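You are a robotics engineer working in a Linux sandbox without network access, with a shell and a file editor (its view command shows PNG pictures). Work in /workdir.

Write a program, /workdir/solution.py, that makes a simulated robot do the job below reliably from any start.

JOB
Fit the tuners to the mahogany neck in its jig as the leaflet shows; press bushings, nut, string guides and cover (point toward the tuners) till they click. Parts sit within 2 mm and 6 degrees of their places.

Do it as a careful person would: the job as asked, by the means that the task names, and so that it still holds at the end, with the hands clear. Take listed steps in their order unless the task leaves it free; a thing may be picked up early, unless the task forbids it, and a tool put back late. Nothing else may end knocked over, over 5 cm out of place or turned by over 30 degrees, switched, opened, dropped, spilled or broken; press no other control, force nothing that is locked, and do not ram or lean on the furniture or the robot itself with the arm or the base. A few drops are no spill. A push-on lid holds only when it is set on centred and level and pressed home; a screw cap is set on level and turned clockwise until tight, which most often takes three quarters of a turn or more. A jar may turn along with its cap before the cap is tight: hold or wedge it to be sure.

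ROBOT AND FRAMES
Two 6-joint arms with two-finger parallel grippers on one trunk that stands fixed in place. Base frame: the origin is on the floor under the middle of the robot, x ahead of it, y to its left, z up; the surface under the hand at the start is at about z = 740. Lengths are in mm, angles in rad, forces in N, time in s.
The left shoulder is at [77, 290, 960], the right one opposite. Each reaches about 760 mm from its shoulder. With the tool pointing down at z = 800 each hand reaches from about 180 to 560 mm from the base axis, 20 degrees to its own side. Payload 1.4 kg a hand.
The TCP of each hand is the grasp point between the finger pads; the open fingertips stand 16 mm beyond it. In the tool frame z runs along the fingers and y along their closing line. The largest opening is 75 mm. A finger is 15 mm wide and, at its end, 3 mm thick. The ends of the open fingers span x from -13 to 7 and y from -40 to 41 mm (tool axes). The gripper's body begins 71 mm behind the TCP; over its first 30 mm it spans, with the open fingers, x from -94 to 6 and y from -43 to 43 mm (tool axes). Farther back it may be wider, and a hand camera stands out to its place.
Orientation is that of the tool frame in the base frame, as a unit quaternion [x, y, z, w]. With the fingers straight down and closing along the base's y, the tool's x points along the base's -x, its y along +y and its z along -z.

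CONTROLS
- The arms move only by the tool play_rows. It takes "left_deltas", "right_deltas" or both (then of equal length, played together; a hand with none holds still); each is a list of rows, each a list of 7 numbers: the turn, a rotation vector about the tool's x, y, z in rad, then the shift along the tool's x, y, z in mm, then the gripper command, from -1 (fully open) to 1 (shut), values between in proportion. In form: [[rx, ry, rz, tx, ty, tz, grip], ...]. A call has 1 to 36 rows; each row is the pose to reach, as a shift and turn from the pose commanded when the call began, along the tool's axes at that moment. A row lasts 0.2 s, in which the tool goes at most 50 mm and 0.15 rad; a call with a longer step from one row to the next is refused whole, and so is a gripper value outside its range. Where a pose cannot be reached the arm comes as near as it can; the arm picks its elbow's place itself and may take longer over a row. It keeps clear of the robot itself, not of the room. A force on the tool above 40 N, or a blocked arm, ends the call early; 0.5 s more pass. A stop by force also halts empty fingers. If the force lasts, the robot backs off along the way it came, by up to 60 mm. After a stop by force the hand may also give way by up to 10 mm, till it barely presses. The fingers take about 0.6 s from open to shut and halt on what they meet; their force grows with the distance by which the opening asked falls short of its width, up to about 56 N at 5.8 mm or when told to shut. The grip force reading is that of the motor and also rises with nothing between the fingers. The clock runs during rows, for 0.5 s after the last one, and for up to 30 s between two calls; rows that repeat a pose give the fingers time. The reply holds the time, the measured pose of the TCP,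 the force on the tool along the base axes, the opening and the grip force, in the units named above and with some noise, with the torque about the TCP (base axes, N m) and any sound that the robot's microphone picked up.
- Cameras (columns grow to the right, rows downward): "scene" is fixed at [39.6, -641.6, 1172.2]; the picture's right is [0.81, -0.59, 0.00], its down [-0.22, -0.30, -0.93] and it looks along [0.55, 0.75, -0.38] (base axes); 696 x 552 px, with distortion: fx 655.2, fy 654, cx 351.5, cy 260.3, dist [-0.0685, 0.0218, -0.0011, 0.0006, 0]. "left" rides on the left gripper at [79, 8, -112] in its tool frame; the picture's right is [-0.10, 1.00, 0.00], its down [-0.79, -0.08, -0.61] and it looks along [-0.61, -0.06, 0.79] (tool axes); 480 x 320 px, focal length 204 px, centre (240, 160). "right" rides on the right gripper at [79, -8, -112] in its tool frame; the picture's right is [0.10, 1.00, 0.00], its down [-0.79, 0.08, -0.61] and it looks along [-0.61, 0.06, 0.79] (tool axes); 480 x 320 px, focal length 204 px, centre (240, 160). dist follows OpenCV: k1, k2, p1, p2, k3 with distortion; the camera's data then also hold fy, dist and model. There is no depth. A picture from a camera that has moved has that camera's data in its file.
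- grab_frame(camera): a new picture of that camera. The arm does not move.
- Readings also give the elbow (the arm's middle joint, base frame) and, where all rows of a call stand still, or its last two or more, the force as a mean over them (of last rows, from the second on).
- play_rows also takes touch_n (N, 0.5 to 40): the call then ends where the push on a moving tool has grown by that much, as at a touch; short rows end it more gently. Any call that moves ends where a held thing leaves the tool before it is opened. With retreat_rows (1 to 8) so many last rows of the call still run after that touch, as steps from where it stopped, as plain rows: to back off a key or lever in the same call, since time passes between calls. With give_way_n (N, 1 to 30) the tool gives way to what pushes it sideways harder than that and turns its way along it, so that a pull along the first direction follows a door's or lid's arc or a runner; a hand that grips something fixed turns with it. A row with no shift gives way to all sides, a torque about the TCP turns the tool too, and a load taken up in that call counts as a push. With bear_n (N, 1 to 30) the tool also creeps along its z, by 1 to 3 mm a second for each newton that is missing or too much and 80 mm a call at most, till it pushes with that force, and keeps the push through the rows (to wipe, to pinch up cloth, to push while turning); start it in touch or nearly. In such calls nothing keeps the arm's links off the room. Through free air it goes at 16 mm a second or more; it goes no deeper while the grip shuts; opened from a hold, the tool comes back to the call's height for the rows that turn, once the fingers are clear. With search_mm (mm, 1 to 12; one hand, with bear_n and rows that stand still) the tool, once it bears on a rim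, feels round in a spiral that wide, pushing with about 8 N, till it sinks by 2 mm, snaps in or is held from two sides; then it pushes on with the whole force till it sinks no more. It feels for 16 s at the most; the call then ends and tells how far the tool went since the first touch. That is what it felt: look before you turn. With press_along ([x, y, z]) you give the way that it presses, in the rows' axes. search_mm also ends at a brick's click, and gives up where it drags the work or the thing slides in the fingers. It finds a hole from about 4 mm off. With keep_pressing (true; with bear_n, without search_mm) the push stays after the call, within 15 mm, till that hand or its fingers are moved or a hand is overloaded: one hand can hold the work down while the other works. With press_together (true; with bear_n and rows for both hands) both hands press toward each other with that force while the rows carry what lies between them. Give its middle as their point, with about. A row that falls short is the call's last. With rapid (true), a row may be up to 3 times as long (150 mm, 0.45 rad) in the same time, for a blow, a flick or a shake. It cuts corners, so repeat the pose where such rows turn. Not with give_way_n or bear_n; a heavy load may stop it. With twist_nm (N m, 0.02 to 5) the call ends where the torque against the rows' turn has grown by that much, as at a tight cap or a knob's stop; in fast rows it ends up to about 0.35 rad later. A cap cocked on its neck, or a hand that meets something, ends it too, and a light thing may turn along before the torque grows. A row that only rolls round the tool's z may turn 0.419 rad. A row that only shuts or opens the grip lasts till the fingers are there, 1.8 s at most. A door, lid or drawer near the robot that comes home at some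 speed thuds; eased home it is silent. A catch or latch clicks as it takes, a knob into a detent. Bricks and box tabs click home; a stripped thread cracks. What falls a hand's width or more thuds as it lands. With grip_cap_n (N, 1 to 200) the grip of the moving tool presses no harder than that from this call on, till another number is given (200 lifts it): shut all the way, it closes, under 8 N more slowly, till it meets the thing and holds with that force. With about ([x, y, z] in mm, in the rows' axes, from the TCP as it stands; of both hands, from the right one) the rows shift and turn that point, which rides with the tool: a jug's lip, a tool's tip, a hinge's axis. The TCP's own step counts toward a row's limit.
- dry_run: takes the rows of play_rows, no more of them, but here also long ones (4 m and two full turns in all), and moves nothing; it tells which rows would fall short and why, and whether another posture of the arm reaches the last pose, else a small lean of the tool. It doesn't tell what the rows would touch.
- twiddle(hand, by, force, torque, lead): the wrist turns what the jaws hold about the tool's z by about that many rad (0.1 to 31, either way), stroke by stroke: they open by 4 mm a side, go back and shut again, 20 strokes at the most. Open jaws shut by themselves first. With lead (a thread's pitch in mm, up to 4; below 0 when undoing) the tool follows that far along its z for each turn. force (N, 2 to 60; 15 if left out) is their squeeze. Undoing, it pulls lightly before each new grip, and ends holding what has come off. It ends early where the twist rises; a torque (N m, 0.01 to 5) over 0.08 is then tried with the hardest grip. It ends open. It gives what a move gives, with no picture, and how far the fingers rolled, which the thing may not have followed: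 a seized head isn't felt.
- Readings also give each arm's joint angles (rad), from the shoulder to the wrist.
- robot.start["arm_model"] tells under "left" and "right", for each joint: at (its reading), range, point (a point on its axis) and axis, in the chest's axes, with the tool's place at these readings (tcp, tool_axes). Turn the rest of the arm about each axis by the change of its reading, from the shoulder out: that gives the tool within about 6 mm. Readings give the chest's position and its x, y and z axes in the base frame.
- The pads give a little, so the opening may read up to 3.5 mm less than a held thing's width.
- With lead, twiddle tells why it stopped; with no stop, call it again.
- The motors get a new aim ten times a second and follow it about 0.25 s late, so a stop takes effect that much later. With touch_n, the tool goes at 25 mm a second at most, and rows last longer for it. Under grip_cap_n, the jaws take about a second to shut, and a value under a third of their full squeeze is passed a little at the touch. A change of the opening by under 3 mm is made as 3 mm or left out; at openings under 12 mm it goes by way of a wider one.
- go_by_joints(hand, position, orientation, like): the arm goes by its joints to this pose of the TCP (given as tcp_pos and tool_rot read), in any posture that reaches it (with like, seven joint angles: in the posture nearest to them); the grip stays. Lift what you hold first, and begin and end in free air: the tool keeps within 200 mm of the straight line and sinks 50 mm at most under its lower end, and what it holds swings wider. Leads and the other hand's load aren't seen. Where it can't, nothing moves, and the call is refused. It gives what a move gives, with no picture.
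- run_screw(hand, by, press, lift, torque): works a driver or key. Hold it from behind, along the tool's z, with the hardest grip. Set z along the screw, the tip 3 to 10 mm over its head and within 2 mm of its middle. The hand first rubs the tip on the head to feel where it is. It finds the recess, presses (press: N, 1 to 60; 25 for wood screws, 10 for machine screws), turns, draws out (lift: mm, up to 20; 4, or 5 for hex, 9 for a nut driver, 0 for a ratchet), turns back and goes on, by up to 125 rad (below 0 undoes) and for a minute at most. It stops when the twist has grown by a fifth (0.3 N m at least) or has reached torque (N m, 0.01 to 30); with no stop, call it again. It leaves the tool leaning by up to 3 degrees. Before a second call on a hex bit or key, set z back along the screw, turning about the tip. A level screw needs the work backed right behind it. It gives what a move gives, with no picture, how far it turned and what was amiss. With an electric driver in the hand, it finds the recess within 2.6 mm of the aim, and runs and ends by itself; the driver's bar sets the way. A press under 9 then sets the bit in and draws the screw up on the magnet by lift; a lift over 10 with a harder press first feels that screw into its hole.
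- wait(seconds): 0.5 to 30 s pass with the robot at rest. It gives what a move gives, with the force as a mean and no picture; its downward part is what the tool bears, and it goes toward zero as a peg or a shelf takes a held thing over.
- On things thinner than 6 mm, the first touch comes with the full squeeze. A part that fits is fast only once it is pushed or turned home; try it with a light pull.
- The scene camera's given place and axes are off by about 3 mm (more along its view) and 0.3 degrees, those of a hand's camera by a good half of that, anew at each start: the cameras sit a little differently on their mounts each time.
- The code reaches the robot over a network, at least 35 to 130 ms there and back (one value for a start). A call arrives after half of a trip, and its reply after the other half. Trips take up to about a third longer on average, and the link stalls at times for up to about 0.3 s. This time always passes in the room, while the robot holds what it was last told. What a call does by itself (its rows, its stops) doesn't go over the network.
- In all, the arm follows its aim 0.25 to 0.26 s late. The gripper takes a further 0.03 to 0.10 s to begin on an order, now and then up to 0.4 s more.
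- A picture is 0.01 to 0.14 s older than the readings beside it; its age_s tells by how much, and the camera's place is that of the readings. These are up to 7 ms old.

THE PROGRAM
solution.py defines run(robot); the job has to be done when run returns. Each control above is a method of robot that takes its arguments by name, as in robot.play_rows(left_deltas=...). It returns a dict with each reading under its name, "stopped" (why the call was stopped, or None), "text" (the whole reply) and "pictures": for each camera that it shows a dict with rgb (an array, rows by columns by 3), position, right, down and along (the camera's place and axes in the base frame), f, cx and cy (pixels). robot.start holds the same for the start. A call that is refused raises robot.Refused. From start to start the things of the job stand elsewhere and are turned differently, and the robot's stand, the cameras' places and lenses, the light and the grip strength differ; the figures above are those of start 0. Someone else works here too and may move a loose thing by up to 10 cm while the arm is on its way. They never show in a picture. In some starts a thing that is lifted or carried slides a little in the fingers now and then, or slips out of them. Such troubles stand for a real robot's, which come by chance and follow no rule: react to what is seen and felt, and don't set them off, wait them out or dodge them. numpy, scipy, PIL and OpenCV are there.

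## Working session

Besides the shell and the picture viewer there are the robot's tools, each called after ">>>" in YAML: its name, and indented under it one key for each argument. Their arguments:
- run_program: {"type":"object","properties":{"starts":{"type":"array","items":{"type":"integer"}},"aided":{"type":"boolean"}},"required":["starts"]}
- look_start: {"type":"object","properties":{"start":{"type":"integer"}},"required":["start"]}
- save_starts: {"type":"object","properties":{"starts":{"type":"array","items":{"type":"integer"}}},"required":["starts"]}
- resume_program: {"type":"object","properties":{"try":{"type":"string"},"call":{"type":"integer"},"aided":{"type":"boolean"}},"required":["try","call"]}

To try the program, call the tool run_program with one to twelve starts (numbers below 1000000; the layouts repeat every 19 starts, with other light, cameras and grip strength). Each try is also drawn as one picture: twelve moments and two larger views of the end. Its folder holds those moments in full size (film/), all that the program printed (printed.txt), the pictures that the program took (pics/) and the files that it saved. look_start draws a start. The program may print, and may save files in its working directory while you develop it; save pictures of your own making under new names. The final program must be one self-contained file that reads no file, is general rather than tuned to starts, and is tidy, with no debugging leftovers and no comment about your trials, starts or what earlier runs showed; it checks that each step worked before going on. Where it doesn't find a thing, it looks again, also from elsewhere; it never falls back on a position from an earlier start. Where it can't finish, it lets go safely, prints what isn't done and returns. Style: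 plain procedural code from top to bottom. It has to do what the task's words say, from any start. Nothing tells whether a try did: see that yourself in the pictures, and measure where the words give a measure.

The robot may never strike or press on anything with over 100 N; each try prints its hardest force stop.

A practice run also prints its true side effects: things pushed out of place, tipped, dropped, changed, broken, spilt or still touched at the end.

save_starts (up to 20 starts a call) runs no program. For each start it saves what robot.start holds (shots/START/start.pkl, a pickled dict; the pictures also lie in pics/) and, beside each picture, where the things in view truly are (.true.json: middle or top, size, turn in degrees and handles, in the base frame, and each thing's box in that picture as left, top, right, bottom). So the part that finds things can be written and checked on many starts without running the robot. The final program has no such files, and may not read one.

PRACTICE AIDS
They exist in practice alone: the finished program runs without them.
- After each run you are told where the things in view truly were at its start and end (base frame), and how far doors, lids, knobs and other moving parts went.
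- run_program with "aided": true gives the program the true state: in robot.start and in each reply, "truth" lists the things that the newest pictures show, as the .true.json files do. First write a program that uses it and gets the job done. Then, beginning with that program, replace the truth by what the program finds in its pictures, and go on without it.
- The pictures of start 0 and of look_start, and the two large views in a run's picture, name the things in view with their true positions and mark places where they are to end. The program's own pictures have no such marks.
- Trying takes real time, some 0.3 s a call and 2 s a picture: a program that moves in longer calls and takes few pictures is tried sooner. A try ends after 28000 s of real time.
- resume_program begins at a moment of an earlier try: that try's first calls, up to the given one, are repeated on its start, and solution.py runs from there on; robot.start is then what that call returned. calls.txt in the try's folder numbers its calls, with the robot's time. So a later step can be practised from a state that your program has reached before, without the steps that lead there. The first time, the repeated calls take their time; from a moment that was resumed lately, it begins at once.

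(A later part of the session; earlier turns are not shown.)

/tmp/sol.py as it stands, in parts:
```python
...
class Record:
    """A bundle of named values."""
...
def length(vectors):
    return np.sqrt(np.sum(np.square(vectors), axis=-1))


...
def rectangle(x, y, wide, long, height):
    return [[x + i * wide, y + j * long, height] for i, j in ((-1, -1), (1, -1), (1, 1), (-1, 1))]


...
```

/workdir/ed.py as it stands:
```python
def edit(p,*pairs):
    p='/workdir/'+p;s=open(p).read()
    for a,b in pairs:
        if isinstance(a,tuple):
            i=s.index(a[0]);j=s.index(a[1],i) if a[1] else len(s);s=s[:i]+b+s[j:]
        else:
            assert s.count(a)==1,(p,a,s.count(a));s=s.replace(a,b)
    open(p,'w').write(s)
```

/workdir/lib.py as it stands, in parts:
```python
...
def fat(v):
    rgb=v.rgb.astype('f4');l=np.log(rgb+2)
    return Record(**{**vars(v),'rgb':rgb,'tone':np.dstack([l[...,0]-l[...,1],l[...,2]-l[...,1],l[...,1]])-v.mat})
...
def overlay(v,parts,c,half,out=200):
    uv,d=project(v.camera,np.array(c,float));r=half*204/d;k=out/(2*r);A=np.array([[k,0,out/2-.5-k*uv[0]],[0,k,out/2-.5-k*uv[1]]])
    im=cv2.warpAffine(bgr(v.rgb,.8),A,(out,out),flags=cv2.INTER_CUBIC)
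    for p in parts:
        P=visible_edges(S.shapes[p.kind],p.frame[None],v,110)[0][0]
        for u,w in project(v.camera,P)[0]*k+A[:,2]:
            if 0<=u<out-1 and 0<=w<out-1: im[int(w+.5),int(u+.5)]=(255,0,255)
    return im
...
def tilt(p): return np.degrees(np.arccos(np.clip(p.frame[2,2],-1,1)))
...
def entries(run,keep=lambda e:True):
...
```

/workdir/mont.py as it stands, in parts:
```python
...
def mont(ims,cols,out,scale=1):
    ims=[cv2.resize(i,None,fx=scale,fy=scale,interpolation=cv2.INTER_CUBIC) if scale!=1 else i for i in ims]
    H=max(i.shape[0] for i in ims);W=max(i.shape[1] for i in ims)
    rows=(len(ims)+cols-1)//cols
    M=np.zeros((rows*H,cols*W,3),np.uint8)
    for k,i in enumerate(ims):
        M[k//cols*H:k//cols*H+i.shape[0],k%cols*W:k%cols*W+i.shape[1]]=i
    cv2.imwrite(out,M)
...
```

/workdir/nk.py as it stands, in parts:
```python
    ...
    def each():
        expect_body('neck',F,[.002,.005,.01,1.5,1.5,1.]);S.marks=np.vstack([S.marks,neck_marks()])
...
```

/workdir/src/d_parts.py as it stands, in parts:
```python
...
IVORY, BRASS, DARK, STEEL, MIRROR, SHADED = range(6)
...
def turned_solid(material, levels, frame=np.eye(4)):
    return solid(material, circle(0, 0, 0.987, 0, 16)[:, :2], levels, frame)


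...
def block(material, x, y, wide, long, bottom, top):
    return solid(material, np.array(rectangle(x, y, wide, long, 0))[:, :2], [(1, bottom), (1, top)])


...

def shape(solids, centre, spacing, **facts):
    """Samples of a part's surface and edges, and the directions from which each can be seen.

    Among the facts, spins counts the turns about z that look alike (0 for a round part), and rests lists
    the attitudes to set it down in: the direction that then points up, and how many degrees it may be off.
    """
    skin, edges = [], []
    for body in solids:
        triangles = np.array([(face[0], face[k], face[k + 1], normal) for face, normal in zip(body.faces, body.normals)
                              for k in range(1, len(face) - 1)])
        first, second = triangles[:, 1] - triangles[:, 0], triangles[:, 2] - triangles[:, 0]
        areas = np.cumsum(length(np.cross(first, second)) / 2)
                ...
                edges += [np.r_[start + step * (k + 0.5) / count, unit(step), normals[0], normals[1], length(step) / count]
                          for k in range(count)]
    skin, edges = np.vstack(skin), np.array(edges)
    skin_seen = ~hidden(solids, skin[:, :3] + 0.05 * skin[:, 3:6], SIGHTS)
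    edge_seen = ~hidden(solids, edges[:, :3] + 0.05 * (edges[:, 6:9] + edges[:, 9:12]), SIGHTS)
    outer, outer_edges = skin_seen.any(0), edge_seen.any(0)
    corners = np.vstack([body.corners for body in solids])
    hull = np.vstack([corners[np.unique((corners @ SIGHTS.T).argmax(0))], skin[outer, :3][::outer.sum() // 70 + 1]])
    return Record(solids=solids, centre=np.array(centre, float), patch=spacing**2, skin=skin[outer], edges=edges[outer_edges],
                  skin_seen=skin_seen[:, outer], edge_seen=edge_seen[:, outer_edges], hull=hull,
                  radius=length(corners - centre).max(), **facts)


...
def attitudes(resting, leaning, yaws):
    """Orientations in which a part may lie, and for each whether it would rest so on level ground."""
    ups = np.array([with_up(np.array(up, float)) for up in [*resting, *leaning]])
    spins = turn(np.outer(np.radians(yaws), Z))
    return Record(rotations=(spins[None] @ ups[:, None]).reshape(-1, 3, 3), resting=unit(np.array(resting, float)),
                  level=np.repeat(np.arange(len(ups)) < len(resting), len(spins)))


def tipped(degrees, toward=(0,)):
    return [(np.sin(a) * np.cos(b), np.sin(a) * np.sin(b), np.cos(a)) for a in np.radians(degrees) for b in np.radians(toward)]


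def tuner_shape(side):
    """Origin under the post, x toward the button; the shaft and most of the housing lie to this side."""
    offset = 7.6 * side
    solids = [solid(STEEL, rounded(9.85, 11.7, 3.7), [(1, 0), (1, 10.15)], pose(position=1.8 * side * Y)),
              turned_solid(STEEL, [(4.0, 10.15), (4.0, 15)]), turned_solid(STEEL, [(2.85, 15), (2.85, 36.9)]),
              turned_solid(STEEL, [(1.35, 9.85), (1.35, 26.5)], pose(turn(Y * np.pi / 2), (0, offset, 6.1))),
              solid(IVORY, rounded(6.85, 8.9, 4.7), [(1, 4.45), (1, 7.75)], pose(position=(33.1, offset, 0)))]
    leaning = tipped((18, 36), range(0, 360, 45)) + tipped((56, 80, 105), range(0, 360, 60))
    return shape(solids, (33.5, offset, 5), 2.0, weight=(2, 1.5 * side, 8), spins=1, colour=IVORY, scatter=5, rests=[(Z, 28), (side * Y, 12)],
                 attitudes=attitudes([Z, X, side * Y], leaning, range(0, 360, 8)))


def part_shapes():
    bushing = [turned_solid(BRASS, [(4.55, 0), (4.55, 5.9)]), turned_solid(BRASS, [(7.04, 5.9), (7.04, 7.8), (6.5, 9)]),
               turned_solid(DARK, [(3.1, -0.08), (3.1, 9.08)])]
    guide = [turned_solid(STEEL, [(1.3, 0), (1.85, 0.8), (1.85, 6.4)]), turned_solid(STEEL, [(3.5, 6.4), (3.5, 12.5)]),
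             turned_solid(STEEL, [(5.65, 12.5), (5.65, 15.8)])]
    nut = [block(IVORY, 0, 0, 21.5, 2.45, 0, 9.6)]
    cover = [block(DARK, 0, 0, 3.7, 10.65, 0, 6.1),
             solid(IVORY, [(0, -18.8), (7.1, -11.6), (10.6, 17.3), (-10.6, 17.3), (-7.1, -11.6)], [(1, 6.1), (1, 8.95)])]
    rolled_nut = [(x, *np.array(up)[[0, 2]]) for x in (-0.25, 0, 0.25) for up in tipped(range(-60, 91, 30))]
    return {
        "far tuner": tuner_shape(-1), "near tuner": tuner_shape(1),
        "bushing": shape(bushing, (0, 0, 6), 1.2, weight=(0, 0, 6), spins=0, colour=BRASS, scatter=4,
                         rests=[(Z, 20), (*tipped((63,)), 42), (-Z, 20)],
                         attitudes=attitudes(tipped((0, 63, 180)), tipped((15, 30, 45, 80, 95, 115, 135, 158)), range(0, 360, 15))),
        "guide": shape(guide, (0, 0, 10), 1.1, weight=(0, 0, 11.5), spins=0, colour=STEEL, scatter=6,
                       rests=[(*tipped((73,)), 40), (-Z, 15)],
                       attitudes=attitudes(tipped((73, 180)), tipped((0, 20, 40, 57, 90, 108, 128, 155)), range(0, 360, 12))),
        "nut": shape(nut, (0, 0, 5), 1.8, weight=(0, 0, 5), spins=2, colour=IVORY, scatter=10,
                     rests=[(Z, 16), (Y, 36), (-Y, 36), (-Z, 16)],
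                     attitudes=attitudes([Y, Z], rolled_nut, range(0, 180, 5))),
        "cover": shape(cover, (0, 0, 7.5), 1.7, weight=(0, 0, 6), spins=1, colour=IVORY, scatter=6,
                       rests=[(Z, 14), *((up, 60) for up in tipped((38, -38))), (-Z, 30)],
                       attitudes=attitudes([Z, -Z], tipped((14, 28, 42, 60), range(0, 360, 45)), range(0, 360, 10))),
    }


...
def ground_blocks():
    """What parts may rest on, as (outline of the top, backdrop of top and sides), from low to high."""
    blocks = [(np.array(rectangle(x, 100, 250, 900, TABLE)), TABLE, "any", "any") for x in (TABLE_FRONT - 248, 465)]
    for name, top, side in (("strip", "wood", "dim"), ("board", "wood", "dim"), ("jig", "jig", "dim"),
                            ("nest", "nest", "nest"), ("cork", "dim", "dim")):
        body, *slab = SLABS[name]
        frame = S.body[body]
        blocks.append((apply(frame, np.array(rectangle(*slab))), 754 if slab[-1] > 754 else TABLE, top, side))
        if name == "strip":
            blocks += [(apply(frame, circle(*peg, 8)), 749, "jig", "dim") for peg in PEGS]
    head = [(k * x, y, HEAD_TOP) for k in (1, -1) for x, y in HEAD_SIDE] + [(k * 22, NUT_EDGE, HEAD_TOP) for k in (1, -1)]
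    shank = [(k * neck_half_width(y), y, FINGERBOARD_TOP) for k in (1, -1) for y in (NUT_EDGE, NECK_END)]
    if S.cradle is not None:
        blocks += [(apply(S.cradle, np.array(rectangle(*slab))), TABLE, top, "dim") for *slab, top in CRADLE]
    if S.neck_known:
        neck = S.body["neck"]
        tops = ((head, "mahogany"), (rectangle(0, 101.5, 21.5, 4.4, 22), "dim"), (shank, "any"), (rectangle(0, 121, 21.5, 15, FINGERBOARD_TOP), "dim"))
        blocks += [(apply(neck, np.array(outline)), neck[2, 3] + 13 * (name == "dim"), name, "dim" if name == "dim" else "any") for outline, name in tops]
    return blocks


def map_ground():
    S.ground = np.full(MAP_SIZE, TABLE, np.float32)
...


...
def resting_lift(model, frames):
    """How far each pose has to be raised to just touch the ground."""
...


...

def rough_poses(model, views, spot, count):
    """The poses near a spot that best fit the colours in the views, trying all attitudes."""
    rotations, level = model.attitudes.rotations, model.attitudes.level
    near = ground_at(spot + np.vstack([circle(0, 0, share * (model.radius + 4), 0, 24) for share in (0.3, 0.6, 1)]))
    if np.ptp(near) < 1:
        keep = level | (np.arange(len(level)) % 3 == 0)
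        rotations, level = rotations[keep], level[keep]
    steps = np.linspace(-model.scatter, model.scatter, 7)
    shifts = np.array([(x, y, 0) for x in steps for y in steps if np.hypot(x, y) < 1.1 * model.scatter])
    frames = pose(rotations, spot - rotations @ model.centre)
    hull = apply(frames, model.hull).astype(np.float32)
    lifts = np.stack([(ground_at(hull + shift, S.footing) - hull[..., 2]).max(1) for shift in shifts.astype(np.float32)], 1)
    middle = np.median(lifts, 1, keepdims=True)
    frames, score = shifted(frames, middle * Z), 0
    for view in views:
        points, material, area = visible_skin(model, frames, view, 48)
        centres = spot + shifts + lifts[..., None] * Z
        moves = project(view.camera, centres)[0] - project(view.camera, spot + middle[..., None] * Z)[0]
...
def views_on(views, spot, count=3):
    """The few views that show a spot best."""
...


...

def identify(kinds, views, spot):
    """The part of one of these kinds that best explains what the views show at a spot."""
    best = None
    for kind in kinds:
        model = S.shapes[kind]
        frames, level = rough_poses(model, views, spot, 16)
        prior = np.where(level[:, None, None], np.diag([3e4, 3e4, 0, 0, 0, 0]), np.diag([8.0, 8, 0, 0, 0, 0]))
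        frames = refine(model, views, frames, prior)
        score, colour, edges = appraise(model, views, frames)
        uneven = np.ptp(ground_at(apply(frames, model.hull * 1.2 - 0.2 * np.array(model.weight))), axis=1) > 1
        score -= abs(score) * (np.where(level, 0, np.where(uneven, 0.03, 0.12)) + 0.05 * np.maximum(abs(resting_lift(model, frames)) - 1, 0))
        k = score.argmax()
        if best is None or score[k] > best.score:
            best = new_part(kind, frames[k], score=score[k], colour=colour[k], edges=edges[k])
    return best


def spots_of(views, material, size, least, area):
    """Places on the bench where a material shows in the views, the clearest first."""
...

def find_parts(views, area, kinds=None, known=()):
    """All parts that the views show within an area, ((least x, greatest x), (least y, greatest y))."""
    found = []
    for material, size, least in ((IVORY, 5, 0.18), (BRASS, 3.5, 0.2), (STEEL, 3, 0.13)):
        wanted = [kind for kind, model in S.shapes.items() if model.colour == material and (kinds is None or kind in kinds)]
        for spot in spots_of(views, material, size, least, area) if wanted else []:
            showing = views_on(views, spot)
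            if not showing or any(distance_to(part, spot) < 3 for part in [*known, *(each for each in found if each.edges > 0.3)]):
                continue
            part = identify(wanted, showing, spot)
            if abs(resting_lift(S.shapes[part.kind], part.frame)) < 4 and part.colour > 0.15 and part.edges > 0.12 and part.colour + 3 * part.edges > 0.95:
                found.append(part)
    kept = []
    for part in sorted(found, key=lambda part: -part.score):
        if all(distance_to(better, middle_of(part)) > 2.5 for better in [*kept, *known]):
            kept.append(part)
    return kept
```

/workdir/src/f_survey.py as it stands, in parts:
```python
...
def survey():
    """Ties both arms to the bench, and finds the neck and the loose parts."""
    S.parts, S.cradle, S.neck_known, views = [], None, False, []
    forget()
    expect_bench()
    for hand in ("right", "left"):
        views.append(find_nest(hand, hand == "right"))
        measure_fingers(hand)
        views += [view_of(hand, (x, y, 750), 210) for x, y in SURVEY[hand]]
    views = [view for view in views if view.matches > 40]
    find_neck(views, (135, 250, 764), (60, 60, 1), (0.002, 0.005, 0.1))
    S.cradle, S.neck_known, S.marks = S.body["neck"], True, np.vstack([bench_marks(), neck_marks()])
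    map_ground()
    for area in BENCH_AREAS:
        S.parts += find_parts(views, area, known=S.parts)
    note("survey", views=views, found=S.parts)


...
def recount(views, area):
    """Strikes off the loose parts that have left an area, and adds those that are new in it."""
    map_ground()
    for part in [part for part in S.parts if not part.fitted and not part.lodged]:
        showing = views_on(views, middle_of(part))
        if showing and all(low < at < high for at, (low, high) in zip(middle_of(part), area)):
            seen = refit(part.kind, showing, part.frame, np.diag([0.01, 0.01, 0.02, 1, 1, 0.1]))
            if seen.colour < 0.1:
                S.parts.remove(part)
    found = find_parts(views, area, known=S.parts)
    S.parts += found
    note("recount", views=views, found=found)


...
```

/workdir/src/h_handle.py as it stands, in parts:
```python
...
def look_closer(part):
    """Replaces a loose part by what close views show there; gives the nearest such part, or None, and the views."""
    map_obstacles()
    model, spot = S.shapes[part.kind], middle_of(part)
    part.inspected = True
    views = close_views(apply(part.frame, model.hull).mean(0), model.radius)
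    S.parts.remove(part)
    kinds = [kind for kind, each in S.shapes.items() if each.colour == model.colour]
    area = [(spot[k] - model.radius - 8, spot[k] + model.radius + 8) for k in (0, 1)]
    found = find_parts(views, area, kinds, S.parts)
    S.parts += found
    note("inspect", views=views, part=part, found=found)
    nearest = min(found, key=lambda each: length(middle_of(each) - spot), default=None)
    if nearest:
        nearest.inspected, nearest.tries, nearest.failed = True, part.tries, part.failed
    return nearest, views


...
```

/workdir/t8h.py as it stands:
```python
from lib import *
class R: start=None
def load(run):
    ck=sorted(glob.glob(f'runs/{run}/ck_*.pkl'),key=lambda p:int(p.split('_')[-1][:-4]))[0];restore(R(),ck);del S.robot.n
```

```bash
cd /workdir && python - <<'E'
from ed import edit
edit('src/d_parts.py',
('def shape(solids, centre, spacing, **facts):','def shape(solids, anchors, spacing, **facts):'),
('''    Among the facts, spins counts''','''    The anchors tell where in the part each telling material shows most, the clearest first.
    Among the facts, spins counts'''),
('''    return Record(solids=solids, centre=np.array(centre, float), patch=spacing**2, skin=skin[outer], edges=edges[outer_edges],
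                  skin_seen=skin_seen[:, outer], edge_seen=edge_seen[:, outer_edges], hull=hull,
                  radius=length(corners - centre).max(), **facts)''',
'''    colour = next(iter(anchors))
    return Record(solids=solids, anchors=anchors, colour=colour, patch=spacing**2, skin=skin[outer], edges=edges[outer_edges],
                  skin_seen=skin_seen[:, outer], edge_seen=edge_seen[:, outer_edges], hull=hull,
                  radius=length(corners - anchors[colour]).max(), **facts)'''),
(('    leaning = tipped((18, 36)','def part_shapes'),'''    fallen = [X, Y, -Y, (0.97, 0, -0.25), (0, 0.97, -0.25), (0.05, -0.93, -0.36), (-0.3, 0.9, -0.31), (-0.62, 0, -0.79)]
    leaning = tipped((18, 36), range(0, 360, 45)) + tipped((56, 80, 118), range(0, 360, 60))
    return shape(solids, {IVORY: (33.1, offset, 6), STEEL: (0, 1.8 * side, 8)}, 2.0, weight=(2, 1.5 * side, 8), spins=1, needed=3, scatter=6,
                 rests=[(Z, 28), (side * Y, 12)], attitudes=attitudes([Z, *np.multiply(fallen, [1, side, 1])], leaning, range(0, 360, 8)))


'''),
('shape(bushing, (0, 0, 6), 1.2, weight=(0, 0, 6), spins=0, colour=BRASS,','shape(bushing, {BRASS: (0, 0, 6)}, 1.2, weight=(0, 0, 6), spins=0, needed=6,'),
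('shape(guide, (0, 0, 10), 1.1, weight=(0, 0, 11.5), spins=0, colour=STEEL,','shape(guide, {STEEL: (0, 0, 10)}, 1.1, weight=(0, 0, 11.5), spins=0, needed=2,'),
('shape(nut, (0, 0, 5), 1.8, weight=(0, 0, 5), spins=2, colour=IVORY,','shape(nut, {IVORY: (0, 0, 5)}, 1.8, weight=(0, 0, 5), spins=2, needed=1,'),
('shape(cover, (0, 0, 7.5), 1.7, weight=(0, 0, 6), spins=1, colour=IVORY,','shape(cover, {IVORY: (0, 0, 7.5)}, 1.7, weight=(0, 0, 6), spins=1, needed=1,'),
('block(IVORY, 0, 0, 21.5, 2.45, 0, 9.6)','block(IVORY, 0, 0, 21.5, 2.25, 0, 9.5)'),
('block(DARK, 0, 0, 3.7, 10.65, 0, 6.1)','block(DARK, 0, 0, 3.5, 10.7, 0, 6.15)'),
('[(0, -18.8), (7.1, -11.6), (10.6, 17.3), (-10.6, 17.3), (-7.1, -11.6)], [(1, 6.1), (1, 8.95)]','[(0, -19.1), (7, -11.7), (10.5, 17.15), (-10.5, 17.15), (-7, -11.7)], [(1, 6.15), (1, 8.9)]'),
('(3.5, 6.4), (3.5, 12.5)]),\n             turned_solid(STEEL, [(5.65, 12.5), (5.65, 15.8)])]','(3.45, 6.3), (3.45, 12.6)]),\n             turned_solid(STEEL, [(5.4, 12.6), (5.4, 15.7)])]'),
('[(1.3, 0), (1.85, 0.8), (1.85, 6.4)]','[(1.2, 0), (1.8, 0.8), (1.8, 6.3)]'),
('(rectangle(0, 101.5, 21.5, 4.4, 22), "dim"), (shank','(rectangle(0, 103.5, 21.5, 2.6, 20.5), "dim"), (rectangle(0, 98.7, 21.5, 2.2, 23.2), "dim"),\n                (shank'),
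('def rough_poses(model, views, spot, count):\n    """The poses near a spot that best fit the colours in the views, trying all attitudes."""','def rough_poses(model, views, spot, anchor, count):\n    """The poses with a point of the part near a spot that best fit the colours in the views, trying all attitudes."""'),
('spot - rotations @ model.centre','spot - rotations @ np.array(anchor, float)'),
('def identify(kinds, views, spot):\n    """The part of one of these kinds that best explains what the views show at a spot."""','def identify(kinds, views, spot, material):\n    """The part of one of these kinds that best explains a material that the views show at a spot."""'),
('rough_poses(model, views, spot, 16)','rough_poses(model, views, spot, model.anchors[material], 16)'),
(('def find_parts(','            showing = views_on'),'''def find_parts(views, area, known):
    """The parts that the views show within an area, ((least x, greatest x), (least y, greatest y)), besides those known."""
    found, fitted = [], [part.kind for part in known if part.fitted]
    for material, size, least in ((IVORY, 5, 0.18), (BRASS, 3.5, 0.2), (STEEL, 3, 0.13)):
        wanted = [kind for kind, model in S.shapes.items() if material in model.anchors and fitted.count(kind) < model.needed]
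        for spot in spots_of(views, material, size, least, area) if wanted else []:
'''),
('identify(wanted, showing, spot)','identify(wanted, showing, spot, material)'),
)
edit('src/f_survey.py',('S.parts += find_parts(views, area, known=S.parts)','S.parts += find_parts(views, area, S.parts)'),('found = find_parts(views, area, known=S.parts)','found = find_parts(views, area, S.parts)'))
edit('src/h_handle.py',('    kinds = [kind for kind, each in S.shapes.items() if each.colour == model.colour]\n',''),('find_parts(views, area, kinds, S.parts)','find_parts(views, area, S.parts)'))
E
grep -n 'recount\|lost\|setback' runs/051_start9/log.txt | cut -c1-220 | head; cat > t20.py <<'E'
from t8h import *
run,call_=sys.argv[1],int(sys.argv[2]);load(run)
e=next(entries(run,lambda e:e['call']==call_ and 'views' in e));V=[fat(v) for v in e['views']];S.body=e['body'];map_ground()
c=np.array([float(a) for a in sys.argv[3:5]]);area=[(c[0]-45,c[0]+45),(c[1]-45,c[1]+45)]
print([(t['name'],np.array(t['centre'])-S.origin,t['yaw'],t['tilt']) for t in e['truth'] if length((t['centre']-S.origin)[:2]-c)<45])
ims=[]
for mat,size,least in ((IVORY, 5, 0.18),(STEEL,3,.13)):
  for spot in spots_of(V,mat,size,least,area):
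    sh=views_on(V,spot);best=None
    for k in S.shapes:
        if mat in S.shapes[k].anchors:
            p=identify([k],sh,spot,mat);print(mat,spot,k,p.frame[:3,3],tilt(p).round(),'%.0f %.2f %.2f'%(p.score,p.colour,p.edges),resting_lift(S.shapes[k],p.frame).round(1))
            if best is None or p.score>best.score: best=p
    ims+=[overlay(v,[best],np.r_[c,750],45,300) for v in sh[:2]]
mont(ims[:12],4,'v/a.png')
E
python - <<'E'
from t8h import *
load('051_start9')
for e in entries('051_start9',lambda e:e['what']=='recount'):
    print(e['call'],len(e['views']),[(t['name'][:4],(np.array(t['centre'])-S.origin).round(),t['tilt']) for t in e['truth'] if 'side' in t['name'] and t['tilt']>45])
E
```

```text
146:198 lost width=0.00 at=[-12.4 -79.2 853. ]
147:198 setback trouble=the far tuner isn't in the fingers as it should be
148:217 recount views=m331/25,m265/83,m304/79,m428/39 found=<cover [ -18.9 -104.9  746.7] t70 c0.70 e0.18>
433:373 setback trouble=the far tuner won't go into its place
448:402 setback trouble=the far tuner isn't where it was
618:657 recount views=m163/163,m139/139,m190/140,m201/91,m276/55,m418/109,m345/85,m274/151,m295/213,m275/74,m364/9,m298/65,m158/63,m51/19,m115/107,m396/27,m238/42 found=<near tuner [ -90.2 -239.   749.2] t0 c0.80 e0.39>,
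619:657 setback trouble=no loose far tuner is in sight
627:823 recount views=m216/129,m266/210,m200/161,m224/129,m192/61,m313/30,m298/58,m227/45,m343/113,m363/171,m349/36,m281/0,m225/23,m260/116,m63/18,m140/42,m226/97,m263/31,m389/34 found=<near tuner [ -90.4 -239.2  749.2] 
629:830 setback trouble=no loose far tuner is in sight
633:857 setback trouble=the far tuner isn't where it was
217 4 [('bass', array([ -18., -116.,  762.]), 90)]
657 17 [('bass', array([ -18., -116.,  762.]), 90)]
823 19 [('bass', array([ -18., -116.,  762.]), 90)]
877 4 [('bass', array([ -18., -116.,  762.]), 90)]
1033 19 [('bass', array([ -18., -116.,  762.]), 90)]
1189 18 [('bass', array([ -18., -116.,  762.]), 90)]
1360 19 [('bass', array([ -18., -116.,  762.]), 90)]
1522 19 [('bass', array([ -18., -116.,  762.]), 90)]
1574 4 [('bass', array([ -18., -116.,  762.]), 90)]
1732 17 [('bass', array([ -18., -116.,  762.]), 90)]
1884 19 [('bass', array([ -18., -116.,  762.]), 90)]
2046 19 [('bass', array([ -18., -116.,  762.]), 90)]
2187 17 [('bass', array([ -18., -116.,  762.]), 90)]
2339 19 [('bass', array([ -18., -116.,  762.]), 90)]
2511 19 [('bass', array([ -18., -116.,  762.]), 90)]
```

```bash
cd /workdir && wc -l src/*.py && cat src/i_job.py src/j_neck.py
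```

```text
   228 src/a_base.py
   135 src/b_views.py
   195 src/c_bench.py
   459 src/d_parts.py
   299 src/e_motion.py
   165 src/f_survey.py
   282 src/g_plan.py
   346 src/h_handle.py
    46 src/i_job.py
   182 src/j_neck.py
   107 src/k_fit.py
    83 src/z_run.py
  2527 total


# ---------------------------------------------------------------- the tuners

POCKET_FLOOR, POCKET_DEPTH = 759.3, 5.7
TUNER_LIMITS = (2.4, -2.0, 2.0, 4.5 * DEG)


def tuner_place(x, y):
    return "far tuner" if x > 0 else "near tuner", S.body["jig"] @ pose(turn(Z * np.pi * (x < 0)), (x, y, POCKET_FLOOR))


def part_at(kind, goal):
    """The part of this kind that is fitted at a goal, or None."""
    return next((part for part in S.parts if part.fitted and part.kind == kind and length(part.frame[:3, 3] - goal[:3, 3]) < 12), None)


def seat_tuner(x, y):
    part = found_in_place(*tuner_place(x, y), POCKET_DEPTH)
    if part is None:
        hand = fetch(*tuner_place(x, y))
        hold_over(hand, tuner_place(x, y)[1][None], POCKET_DEPTH + 7)
        goal = tuner_place(x, y)[1]
        lower_into(hand, goal, POCKET_DEPTH)
        bring(hand, goal, 1.5, 0.7, 2)
        part = let_go(hand)
        disturb("jig", [0, 0, 0.0005, 0.2, 0.2, 0], 240 * Y)
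    confirm(part, tuner_place(x, y)[1], POCKET_DEPTH, *TUNER_LIMITS)


def seat_tuners():
    """Fills the nest, the far row first, and then looks whether all six tuners are still in place."""
    for x, y in sorted(POSTS, key=lambda post: -post[0]):
        if not part_at(*tuner_place(x, y)):
            accomplish("a tuner", tuner_place(x, y)[0], seat_tuner, x, y)
            checkpoint("a tuner")
    map_obstacles()
    views = close_views(S.body["jig"][:3, 3] + 775 * Z, 50, 3)
    for x, y in POSTS:
        part = part_at(*tuner_place(x, y))
        seen = refit(part.kind, views, part.frame, np.diag([0.02, 0.02, 0.05, 1, 1, 0.5]), star([0, 0, 0, 1.5, 1.5, 0]))
        note("seated", part=seen, off=twist_between(tuner_place(x, y)[1], seen.frame))
        part.fitted = is_there(seen) and sits_well(seen.frame, tuner_place(x, y)[1], False, *TUNER_LIMITS)
        part.frame, part.lodged = seen.frame, is_there(seen) and not part.fitted
    if not all(part_at(*tuner_place(x, y)) for x, y in POSTS):
        raise Setback("a tuner has left its place")


# ---------------------------------------------------------------- the neck

NECK_WEIGHT, NECK_LEVEL, POST_TOP = 4.0, 770.3, 796.6
NECK_SEARCH = [(60, -330), (-60, -330), (-60, -170), (60, -170), (60, 0), (-60, 0), (-60, 200), (60, 200)]


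def neck_grip(start, goal):
    """The left tool's pose on the neck; it leans toward the robot as far as the reach demands."""
    choices = np.array([(yaw, pitch, lean) for yaw in (-90, 90) for pitch in range(-20, 31, 5) for lean in range(0, 37, 3)]) * DEG
    grips = np.array([pose(turn(-Y * lean) @ pointing_down(yaw, pitch), (0, NECK_BALANCE, 16 + 7 * lean)) for yaw, pitch, lean in choices])
    grips[:, 2, 3] += np.clip(TABLE + 4 - apply(start, NECK_BALANCE * Y[None])[0, 2], 0, 3)
    costs = 8 * choices[:, 2] ** 2 + 3 * (choices[:, 1] - 0.1) ** 2
    for frame, weight in ((start, 0.3), (shifted(start, 45 * Z), 0.3), (goal, 1), (shifted(goal, 45 * Z), 0.3)):
        costs += weight * (reach_cost("left", frame @ grips) + body_cost(frame @ grips, 70))
    if costs.min() == np.inf:
        raise Setback("the neck is out of reach")
    note("neckgrip", choice=choices[costs.argmin()] / DEG, cost=costs.min())
    return grips[costs.argmin()]


def neck_goal(lift=0.0):
    return S.body["jig"] @ pose(position=(NECK_LEVEL + lift) * Z)


def neck_offsets(goal):
    """How far the neck's head, its middle and its heel are from where this pose has them."""
    points = np.outer([0, NECK_BALANCE, NECK_END], Y)
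    return apply(S.body["neck"], points) - apply(goal, points)


def neck_is_down(across=1.3):
    """Whether the neck lies true; the margin kept for errors of measurement shrinks with each setback."""
    (head, middle, _), across = neck_offsets(neck_goal()), min(across + 0.2 * S.setbacks, 1.9)
    return max(length(head[:2]), length(middle[:2])) < across and max(abs(head[2]), abs(middle[2])) < 1.5


def neck_is_on_posts():
    head = neck_offsets(neck_goal())[0]
    return length(head[:2]) < 4 and head[2] < POST_TOP - NECK_LEVEL - 3.5


def see_neck():
    """Measures where the neck lies, by views of its head, its middle and its heel; seeks it if it has moved."""
    known = S.body["neck"]
    for sought in (False, True):
        if sought:
            x, y = apply(known, NECK_BALANCE * Y[None])[0, :2]
            targets = [(np.clip(x + i, -110, 130), np.clip(y + j, -250, 480)) for i, j in NECK_SEARCH]
            find_neck(overview(np.array(targets), 250), (x, y, 765), (110, 110, 25), (0.07, 0.5, 0.5))
        disturb("neck", [0.003, 0.02, 0.005, 1.5, 1.5, 1], NECK_BALANCE * Y)
        disturb("jig", [0, 0, 0.001, 0.4, 0.4, 0], 240 * Y)
        views = overview(apply(S.body["neck"], np.outer([-45, 60, 250, 490], Y))[:, :2], 210)
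        note("neck", views=views, off=list(neck_offsets(neck_goal())), neck=dg(S.body["neck"]), truth_=trf("mahog", 0))
        if sum(view.neck_matches for view in views) > 70 * len(views) > 0:
            return
    S.body["neck"] = known
    raise Setback("the neck isn't to be found")


def see_carried_neck(hands, doubt=1.0):
    """Measures how the neck hangs in the left hand, whose arm flexes under the load."""
    arm, state, part = S.arm["left"], ARM_STATE["left"], BODY_STATE["neck"]
    S.body["neck"] = tool_pose("left") @ arm.held.frame
    S.spread[state, state][-6:, -6:] += np.diag(2 * doubt * REMAINDER) ** 2
    modes, carried = error_modes("left", arm.reading, arm.angles, arm.slack), np.eye(STATE_SIZE)
    modes[3:] += np.cross(modes[:3].T, S.body["neck"][:3, 3] - tool_pose("left")[:3, 3]).T
    carried[part], carried[part, state] = 0, modes
    S.spread = carried @ S.spread @ carried.T
    disturb("neck", [0.02, 0.015 * doubt, 0.002 * doubt, 0.4 * doubt, 2.5, 0.4 * doubt], NECK_BALANCE * Y)
    for hand in hands:
        look(hand)
    note("carried", views=[S.seen[hand] for hand in hands], off=list(neck_offsets(neck_goal())), roll=dg(S.body["neck"])[1] / DEG)
    arm.held.frame = inverse(tool_pose("left")) @ S.body["neck"]


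def steer_neck(frame):
    held = S.arm["left"].held
    nudge("left", frame @ inverse(held.frame), (held.frame @ [0, 80, 0, 1])[:3], [170, 60, 200])


def grasp_neck():
    arm, grip = S.arm["left"], neck_grip(S.body["neck"], neck_goal())
    tool = S.body["neck"] @ grip
    arm.grip = 1 - 70 / 37.5
    travel("left", shifted(tool, -45 * tool[:3, 2]))
    disturb("neck", [0.001, 0.005, 0.001, 1, 1, 0.3], NECK_BALANCE * Y)
    if look("left").neck_matches < 25:
        raise Setback("the neck isn't where it was")
    tool = S.body["neck"] @ grip
    glide("left", shifted(tool, -12 * tool[:3, 2]), 8)
    settle("left", tool, 1.5, 2, 4, np.zeros(3), pace=5)
    miss = miss_of("left", tool, np.zeros(3))
    if length(miss) > 6:
        raise Setback("the fingers don't get down beside the neck")
    set_fingers("left", 0)
    note("shut", miss=twist_between(tool, tool_pose("left")), width=arm.width)
    arm.held = Record(kind="neck", frame=inverse(tool_pose("left")) @ S.body["neck"], width=48)
    check_grip("left")
    see_carried_neck(["left"], 3)
    bear("left", NECK_WEIGHT)
    see_carried_neck(["left"], 2)


def release_neck(frame):
    """Lets the neck down the last bit to this pose, and takes the hand off it."""
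    steer_neck(shifted(frame, -Z))
    S.body["neck"] = frame
    bear("left", 0.0)
    S.arm["left"].held = None
    set_fingers("left", 66)
    tool = tool_pose("left")
    glide("left", shifted(tool, -45 * tool[:3, 2]), 8)


def carry_neck(frame, pace):
    if glide("left", frame @ inverse(S.arm["left"].held.frame), pace)["stopped"]:
        raise Setback("the neck met something on its way")
    see_carried_neck(["left"], 2)


def carry_neck_over(frame):
    """Lifts the neck clear of the posts, levels it and brings it over this pose."""
    middle, goal = (apply(each, NECK_BALANCE * Y[None])[0] for each in (S.body["neck"], frame))
    carry_neck(shifted(S.body["neck"], max(POST_TOP + 4 - middle[2], 8) * Z), 6)
    carry_neck(shifted(frame, np.r_[0.85 * (middle - goal)[:2], POST_TOP + 20 - goal[2]]), 8)
    carry_neck(shifted(frame, (POST_TOP + 18 - goal[2]) * Z), 10)


def put_neck_down():
    """Lets go of the neck where it is safe: on the posts if it is on them, or else on its cradle."""
    see_carried_neck(["left"], 2)
    frame = neck_goal() if neck_is_on_posts() else S.cradle
    if frame is S.cradle:
        carry_neck_over(frame)
    for lift in (10, 3, 3):
        steer_neck(shifted(frame, lift * Z))
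        see_carried_neck(["left"])
    release_neck(frame)


def lower_neck():
    """Steers the carried neck, watched by the right camera, over the posts and down on them."""
    clear, waited = POST_TOP - NECK_LEVEL, 0
    travel("right", viewpoint("right", neck_goal(clear + 10)[:3, 3], 200, steepness=17 * DEG)[0], np.inf)
    for _ in range(90):
        see_carried_neck(HANDS)
        head, middle, heel = neck_offsets(neck_goal())
        astray = max(length(head[:2]), abs(middle[0]) / 1.4) - 0.07 * waited
        if neck_is_on_posts():
            lift = max(head[2] - 9, 3)
            if head[2] < 5.5 and heel[2] < 6 and astray < 0.6:
                return
        elif astray < (0.9 if head[2] > clear + 1.5 else 1.6) and head[2] < clear + 7 and middle[2] > clear - 1.5:
            lift, waited = clear - 7, -1
        else:
            lift = clear + 4
        waited += lift in (3, clear + 4) or waited < 0
        steer_neck(neck_goal(lift))
    raise Setback("the neck won't go down over the posts")


def mount_neck():
    """Puts the neck on the tuners' posts, or sets it straight if it is on them."""
    see_neck()
    if S.setbacks and not neck_is_on_posts():
        if abs(neck_offsets(neck_goal())[0, 0]) < 95:
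            grasp_neck()
            put_neck_down()
            see_neck()
        seat_tuners()
    if not neck_is_down():
        grasp_neck()
        if not neck_is_on_posts():
            carry_neck_over(neck_goal())
        lower_neck()
        release_neck(neck_goal())
        see_neck()
    if not neck_is_down():
        raise Setback("the neck doesn't lie true")
    note_neck_in_place()
```

```bash
cd /workdir && cat src/k_fit.py src/z_run.py
```

```text
# ---------------------------------------------------------------- the push fits

def note_neck_in_place():
    """Drops the landmarks that the neck now hides, and takes the tuners to stand in its holes."""
    S.marks = S.marks[(S.marks[:, 16] != list(BODY_STATE).index("jig")) | (S.marks[:, 2] <= 760)]
    for part in S.parts:
        if part.fitted:
            x, y = min(POSTS, key=lambda post: length(part.frame[:2, 3] - post))
            part.frame[:2, 3] = on_neck(x, y, 0)[:2, 3]
    S.clicks = 0


def on_neck(x, y, z):
    return S.body["neck"] @ pose(position=(x, y, z))


# For each push fit: how far above home the part first meets its place, how far above home it is let go
# (0 if it is pressed home while held), the height of the face to press on, and the fingers' opening for that.
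FITS = {"bushing": Record(entry=18.2, release=4.5, face=9.0, opening=9.0),
        "nut": Record(entry=6.0, release=0.0, face=9.6, opening=0.0),
        "cover": Record(entry=6.1, release=3.0, face=8.95, opening=0.0),
        "guide": Record(entry=6.4, release=0.0, face=15.8, opening=0.0)}
FORCES = (5, 10, 15, 20, 24, 28, 31, 34)


def press_home(part):
    """Presses on a part that stands in its place until it clicks, with the hand turned another way each time."""
    fit, tried = FITS[part.kind], []
    for _ in range(8):
        map_obstacles(part)
        local = inverse(S.body["neck"]) @ part.frame
        tools, tips = pressing_poses((part.frame @ [0, 0, fit.face, 1])[:3])
        costs = {hand: pose_cost(hand, tools, fit.opening) - 0.5 * (hand == S.active) for hand in HANDS}
        for hand, tool in tried:
            costs[hand] += 1.5 * np.exp(-(length(tools[:, :3, 0] - tool[:3, 0]) / 0.6) ** 2)
        hand = min(HANDS, key=lambda each: costs[each].min())
        tool, edge = tools[costs[hand].argmin()], tips[costs[hand].argmin()]
        tried.append((hand, tool))
        note("pressplan", hand=hand, cost=costs[hand].min(), yaw=costs[hand].argmin() // 8 * 10, pitch=costs[hand].argmin() % 8 * 5 + 5)
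        S.arm[hand].grip = 1 - 25 / 37.5
        travel(hand, shifted(tool, 24 * Z))
        set_fingers(hand, fit.opening)
        settle(hand, shifted(tool, 12 * Z), 1.5, 2, 3, edge, pace=5)
        look(hand)
        tool = shifted(tool, (S.body["neck"] @ local - part.frame)[:3, 3])
        for _ in range(3):
            settle(hand, shifted(tool, 3.5 * Z), 0.7, 1.5, 4, edge)
            settle(hand, tool, 0, 0, 1, edge)
            if length(miss_of(hand, tool, edge)[:2]) < 1.1:
                break
        note("touch", part=part, miss=miss_of(hand, tool, edge))
        press(hand, edge, FORCES)
        glide(hand, shifted(tool, 22 * Z), 6)
        set_fingers(hand, 25)
        jolt()
        if S.clicks > 0:
            return
    part.fitted, part.lodged = False, True
    raise Setback(f"the {part.kind} doesn't click")


def jolt():
    """Allows that a press has shifted the neck and the jig a little."""
    for name in ("neck", "jig"):
        disturb(name, [0, 0, 0.001, 0.4, 0.4, 0], 240 * Y)


def insert(kind, place):
    """Brings a loose part to its place on the neck and lets it go there, pressed home if the grip allows."""
    fit = FITS[kind]
    hand = fetch(kind, shifted(on_neck(*place), fit.release * Z))
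    goal = hold_over(hand, equal_goals(kind, shifted(on_neck(*place), fit.release * Z)), fit.entry - fit.release + 7)
    goal = pose(goal[:3, :3], on_neck(*place)[:3, 3])
    depth = min(6, fit.entry - fit.release)
    lower_into(hand, shifted(goal, (fit.entry - depth) * Z), depth)
    bring(hand, shifted(goal, fit.release * Z), 3, 1.5, 2)
    if not fit.release:
        note("inhand", part=Record(kind=kind, frame=tool_pose(hand) @ S.arm[hand].held.frame))
        press(hand, (S.arm[hand].held.frame @ [0, 0, fit.face / 2, 1])[:3], FORCES)
    jolt()
    return let_go(hand)


def fit_part(kind, place):
    """Puts a part in its place on the neck and presses it until it clicks.

    A part that has clicked is fast in the neck and is not touched again.
    """
    if S.clicks < 1:
        part = found_in_place(kind, on_neck(*place), 3.5) or insert(kind, place)
    if S.clicks < 1:
        confirm(part, on_neck(*place), 3.0, 2.2, -1.5, 4.5, 10 * DEG)
        press_home(part)
    part = new_part(kind, on_neck(*place), edges=1.0)
    part.fitted = True
    S.parts = [each for each in S.parts if each.fitted or distance_to(part, middle_of(each)) > 2.5] + [part]
    drop_covered_marks(part)
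    S.clicks = 0


def drop_covered_marks(part):
    """Drops the neck's landmarks under a fitted part."""
    hull = apply(inverse(S.body["neck"]) @ part.frame, S.shapes[part.kind].hull)[:, :2]
    covered = np.all((S.marks[:, :2] > hull.min(0) - 1.5) & (S.marks[:, :2] < hull.max(0) + 1.5), 1)
    S.marks = S.marks[~(covered & (S.marks[:, 16] == list(BODY_STATE).index("neck")))]


# ---------------------------------------------------------------- the job

def free_hands():
    """Leaves both hands open and up, setting down what they still hold."""
    for hand, arm in S.arm.items():
        if arm.held and arm.held.kind == "neck":
            put_neck_down()
        elif arm.held:
            rise(hand)
            set_aside(hand)
        if arm.load:
            bear(hand, 0.0)
        if arm.grip > 0.6:
            set_fingers(hand, 22)
        rise(hand)


def accomplish(task, kind, step, *details):
    """Takes a step of the job, which needs a loose part of this kind, and takes it afresh after each setback."""
    outer = S.setbacks
    for S.setbacks in range(14):
        try:
            free_hands()
            take_stock(kind)
            step(*details)
            S.setbacks = outer
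            return
        except (Setback, S.robot.Refused) as trouble:
            print(f"{task}: {trouble}")
            note("setback", trouble=str(trouble))
    raise Defeat


def check_neck():
    """Sets the neck straight again if the pressing has shifted it."""
    see_neck()
    note("final", off=list(neck_offsets(neck_goal())))
    if not neck_is_down(1.8):
        mount_neck()


def withdraw():
    """Takes the hands away from the work; what can't be set down in good order is lowered until it touches."""
    for hand, arm in S.arm.items():
        try:
            free_hands()
        except (Setback, S.robot.Refused):
            pass
        try:
            if arm.held:
                arm.held, arm.load = None, 0.0
                glide(hand, shifted(tool_pose(hand), (TABLE + 10 - tool_pose(hand)[2, 3]) * Z), 5, touch_n=6)
                set_fingers(hand, arm.width + 12)
            park(hand)
        except (Setback, S.robot.Refused) as trouble:
            print(f"The {hand} hand stays where it is: {trouble}")


# The steps in the leaflet's order: name, kind of loose part, function, and the function's arguments.
STEPS = [("finding the things", None, survey), ("the tuners", None, seat_tuners), ("the neck", None, mount_neck),
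         *((f"bushing {k + 1}", "bushing", fit_part, "bushing", (x, y, 8.1)) for k, (x, y) in enumerate(POSTS)),
         ("the nut", "nut", fit_part, "nut", (0, 103.3, 20)), ("the cover", "cover", fit_part, "cover", (0, 74, 7.9)),
         *((f"string guide {k + 1}", "guide", fit_part, "guide", (x, y, 7.6)) for k, (x, y) in enumerate(GUIDE_HOLES)),
         ("the last check of the neck", None, check_neck)]


def run(robot):
    begin(robot)
    work()


def work():
    try:
        for step in STEPS[S.done:]:
            accomplish(*step)
            S.done += 1
            checkpoint(step[0])
        print("All parts are fitted.")
    except Defeat:
        print("Not done:", ", ".join(step[0] for step in STEPS[S.done:]))
    withdraw()
```

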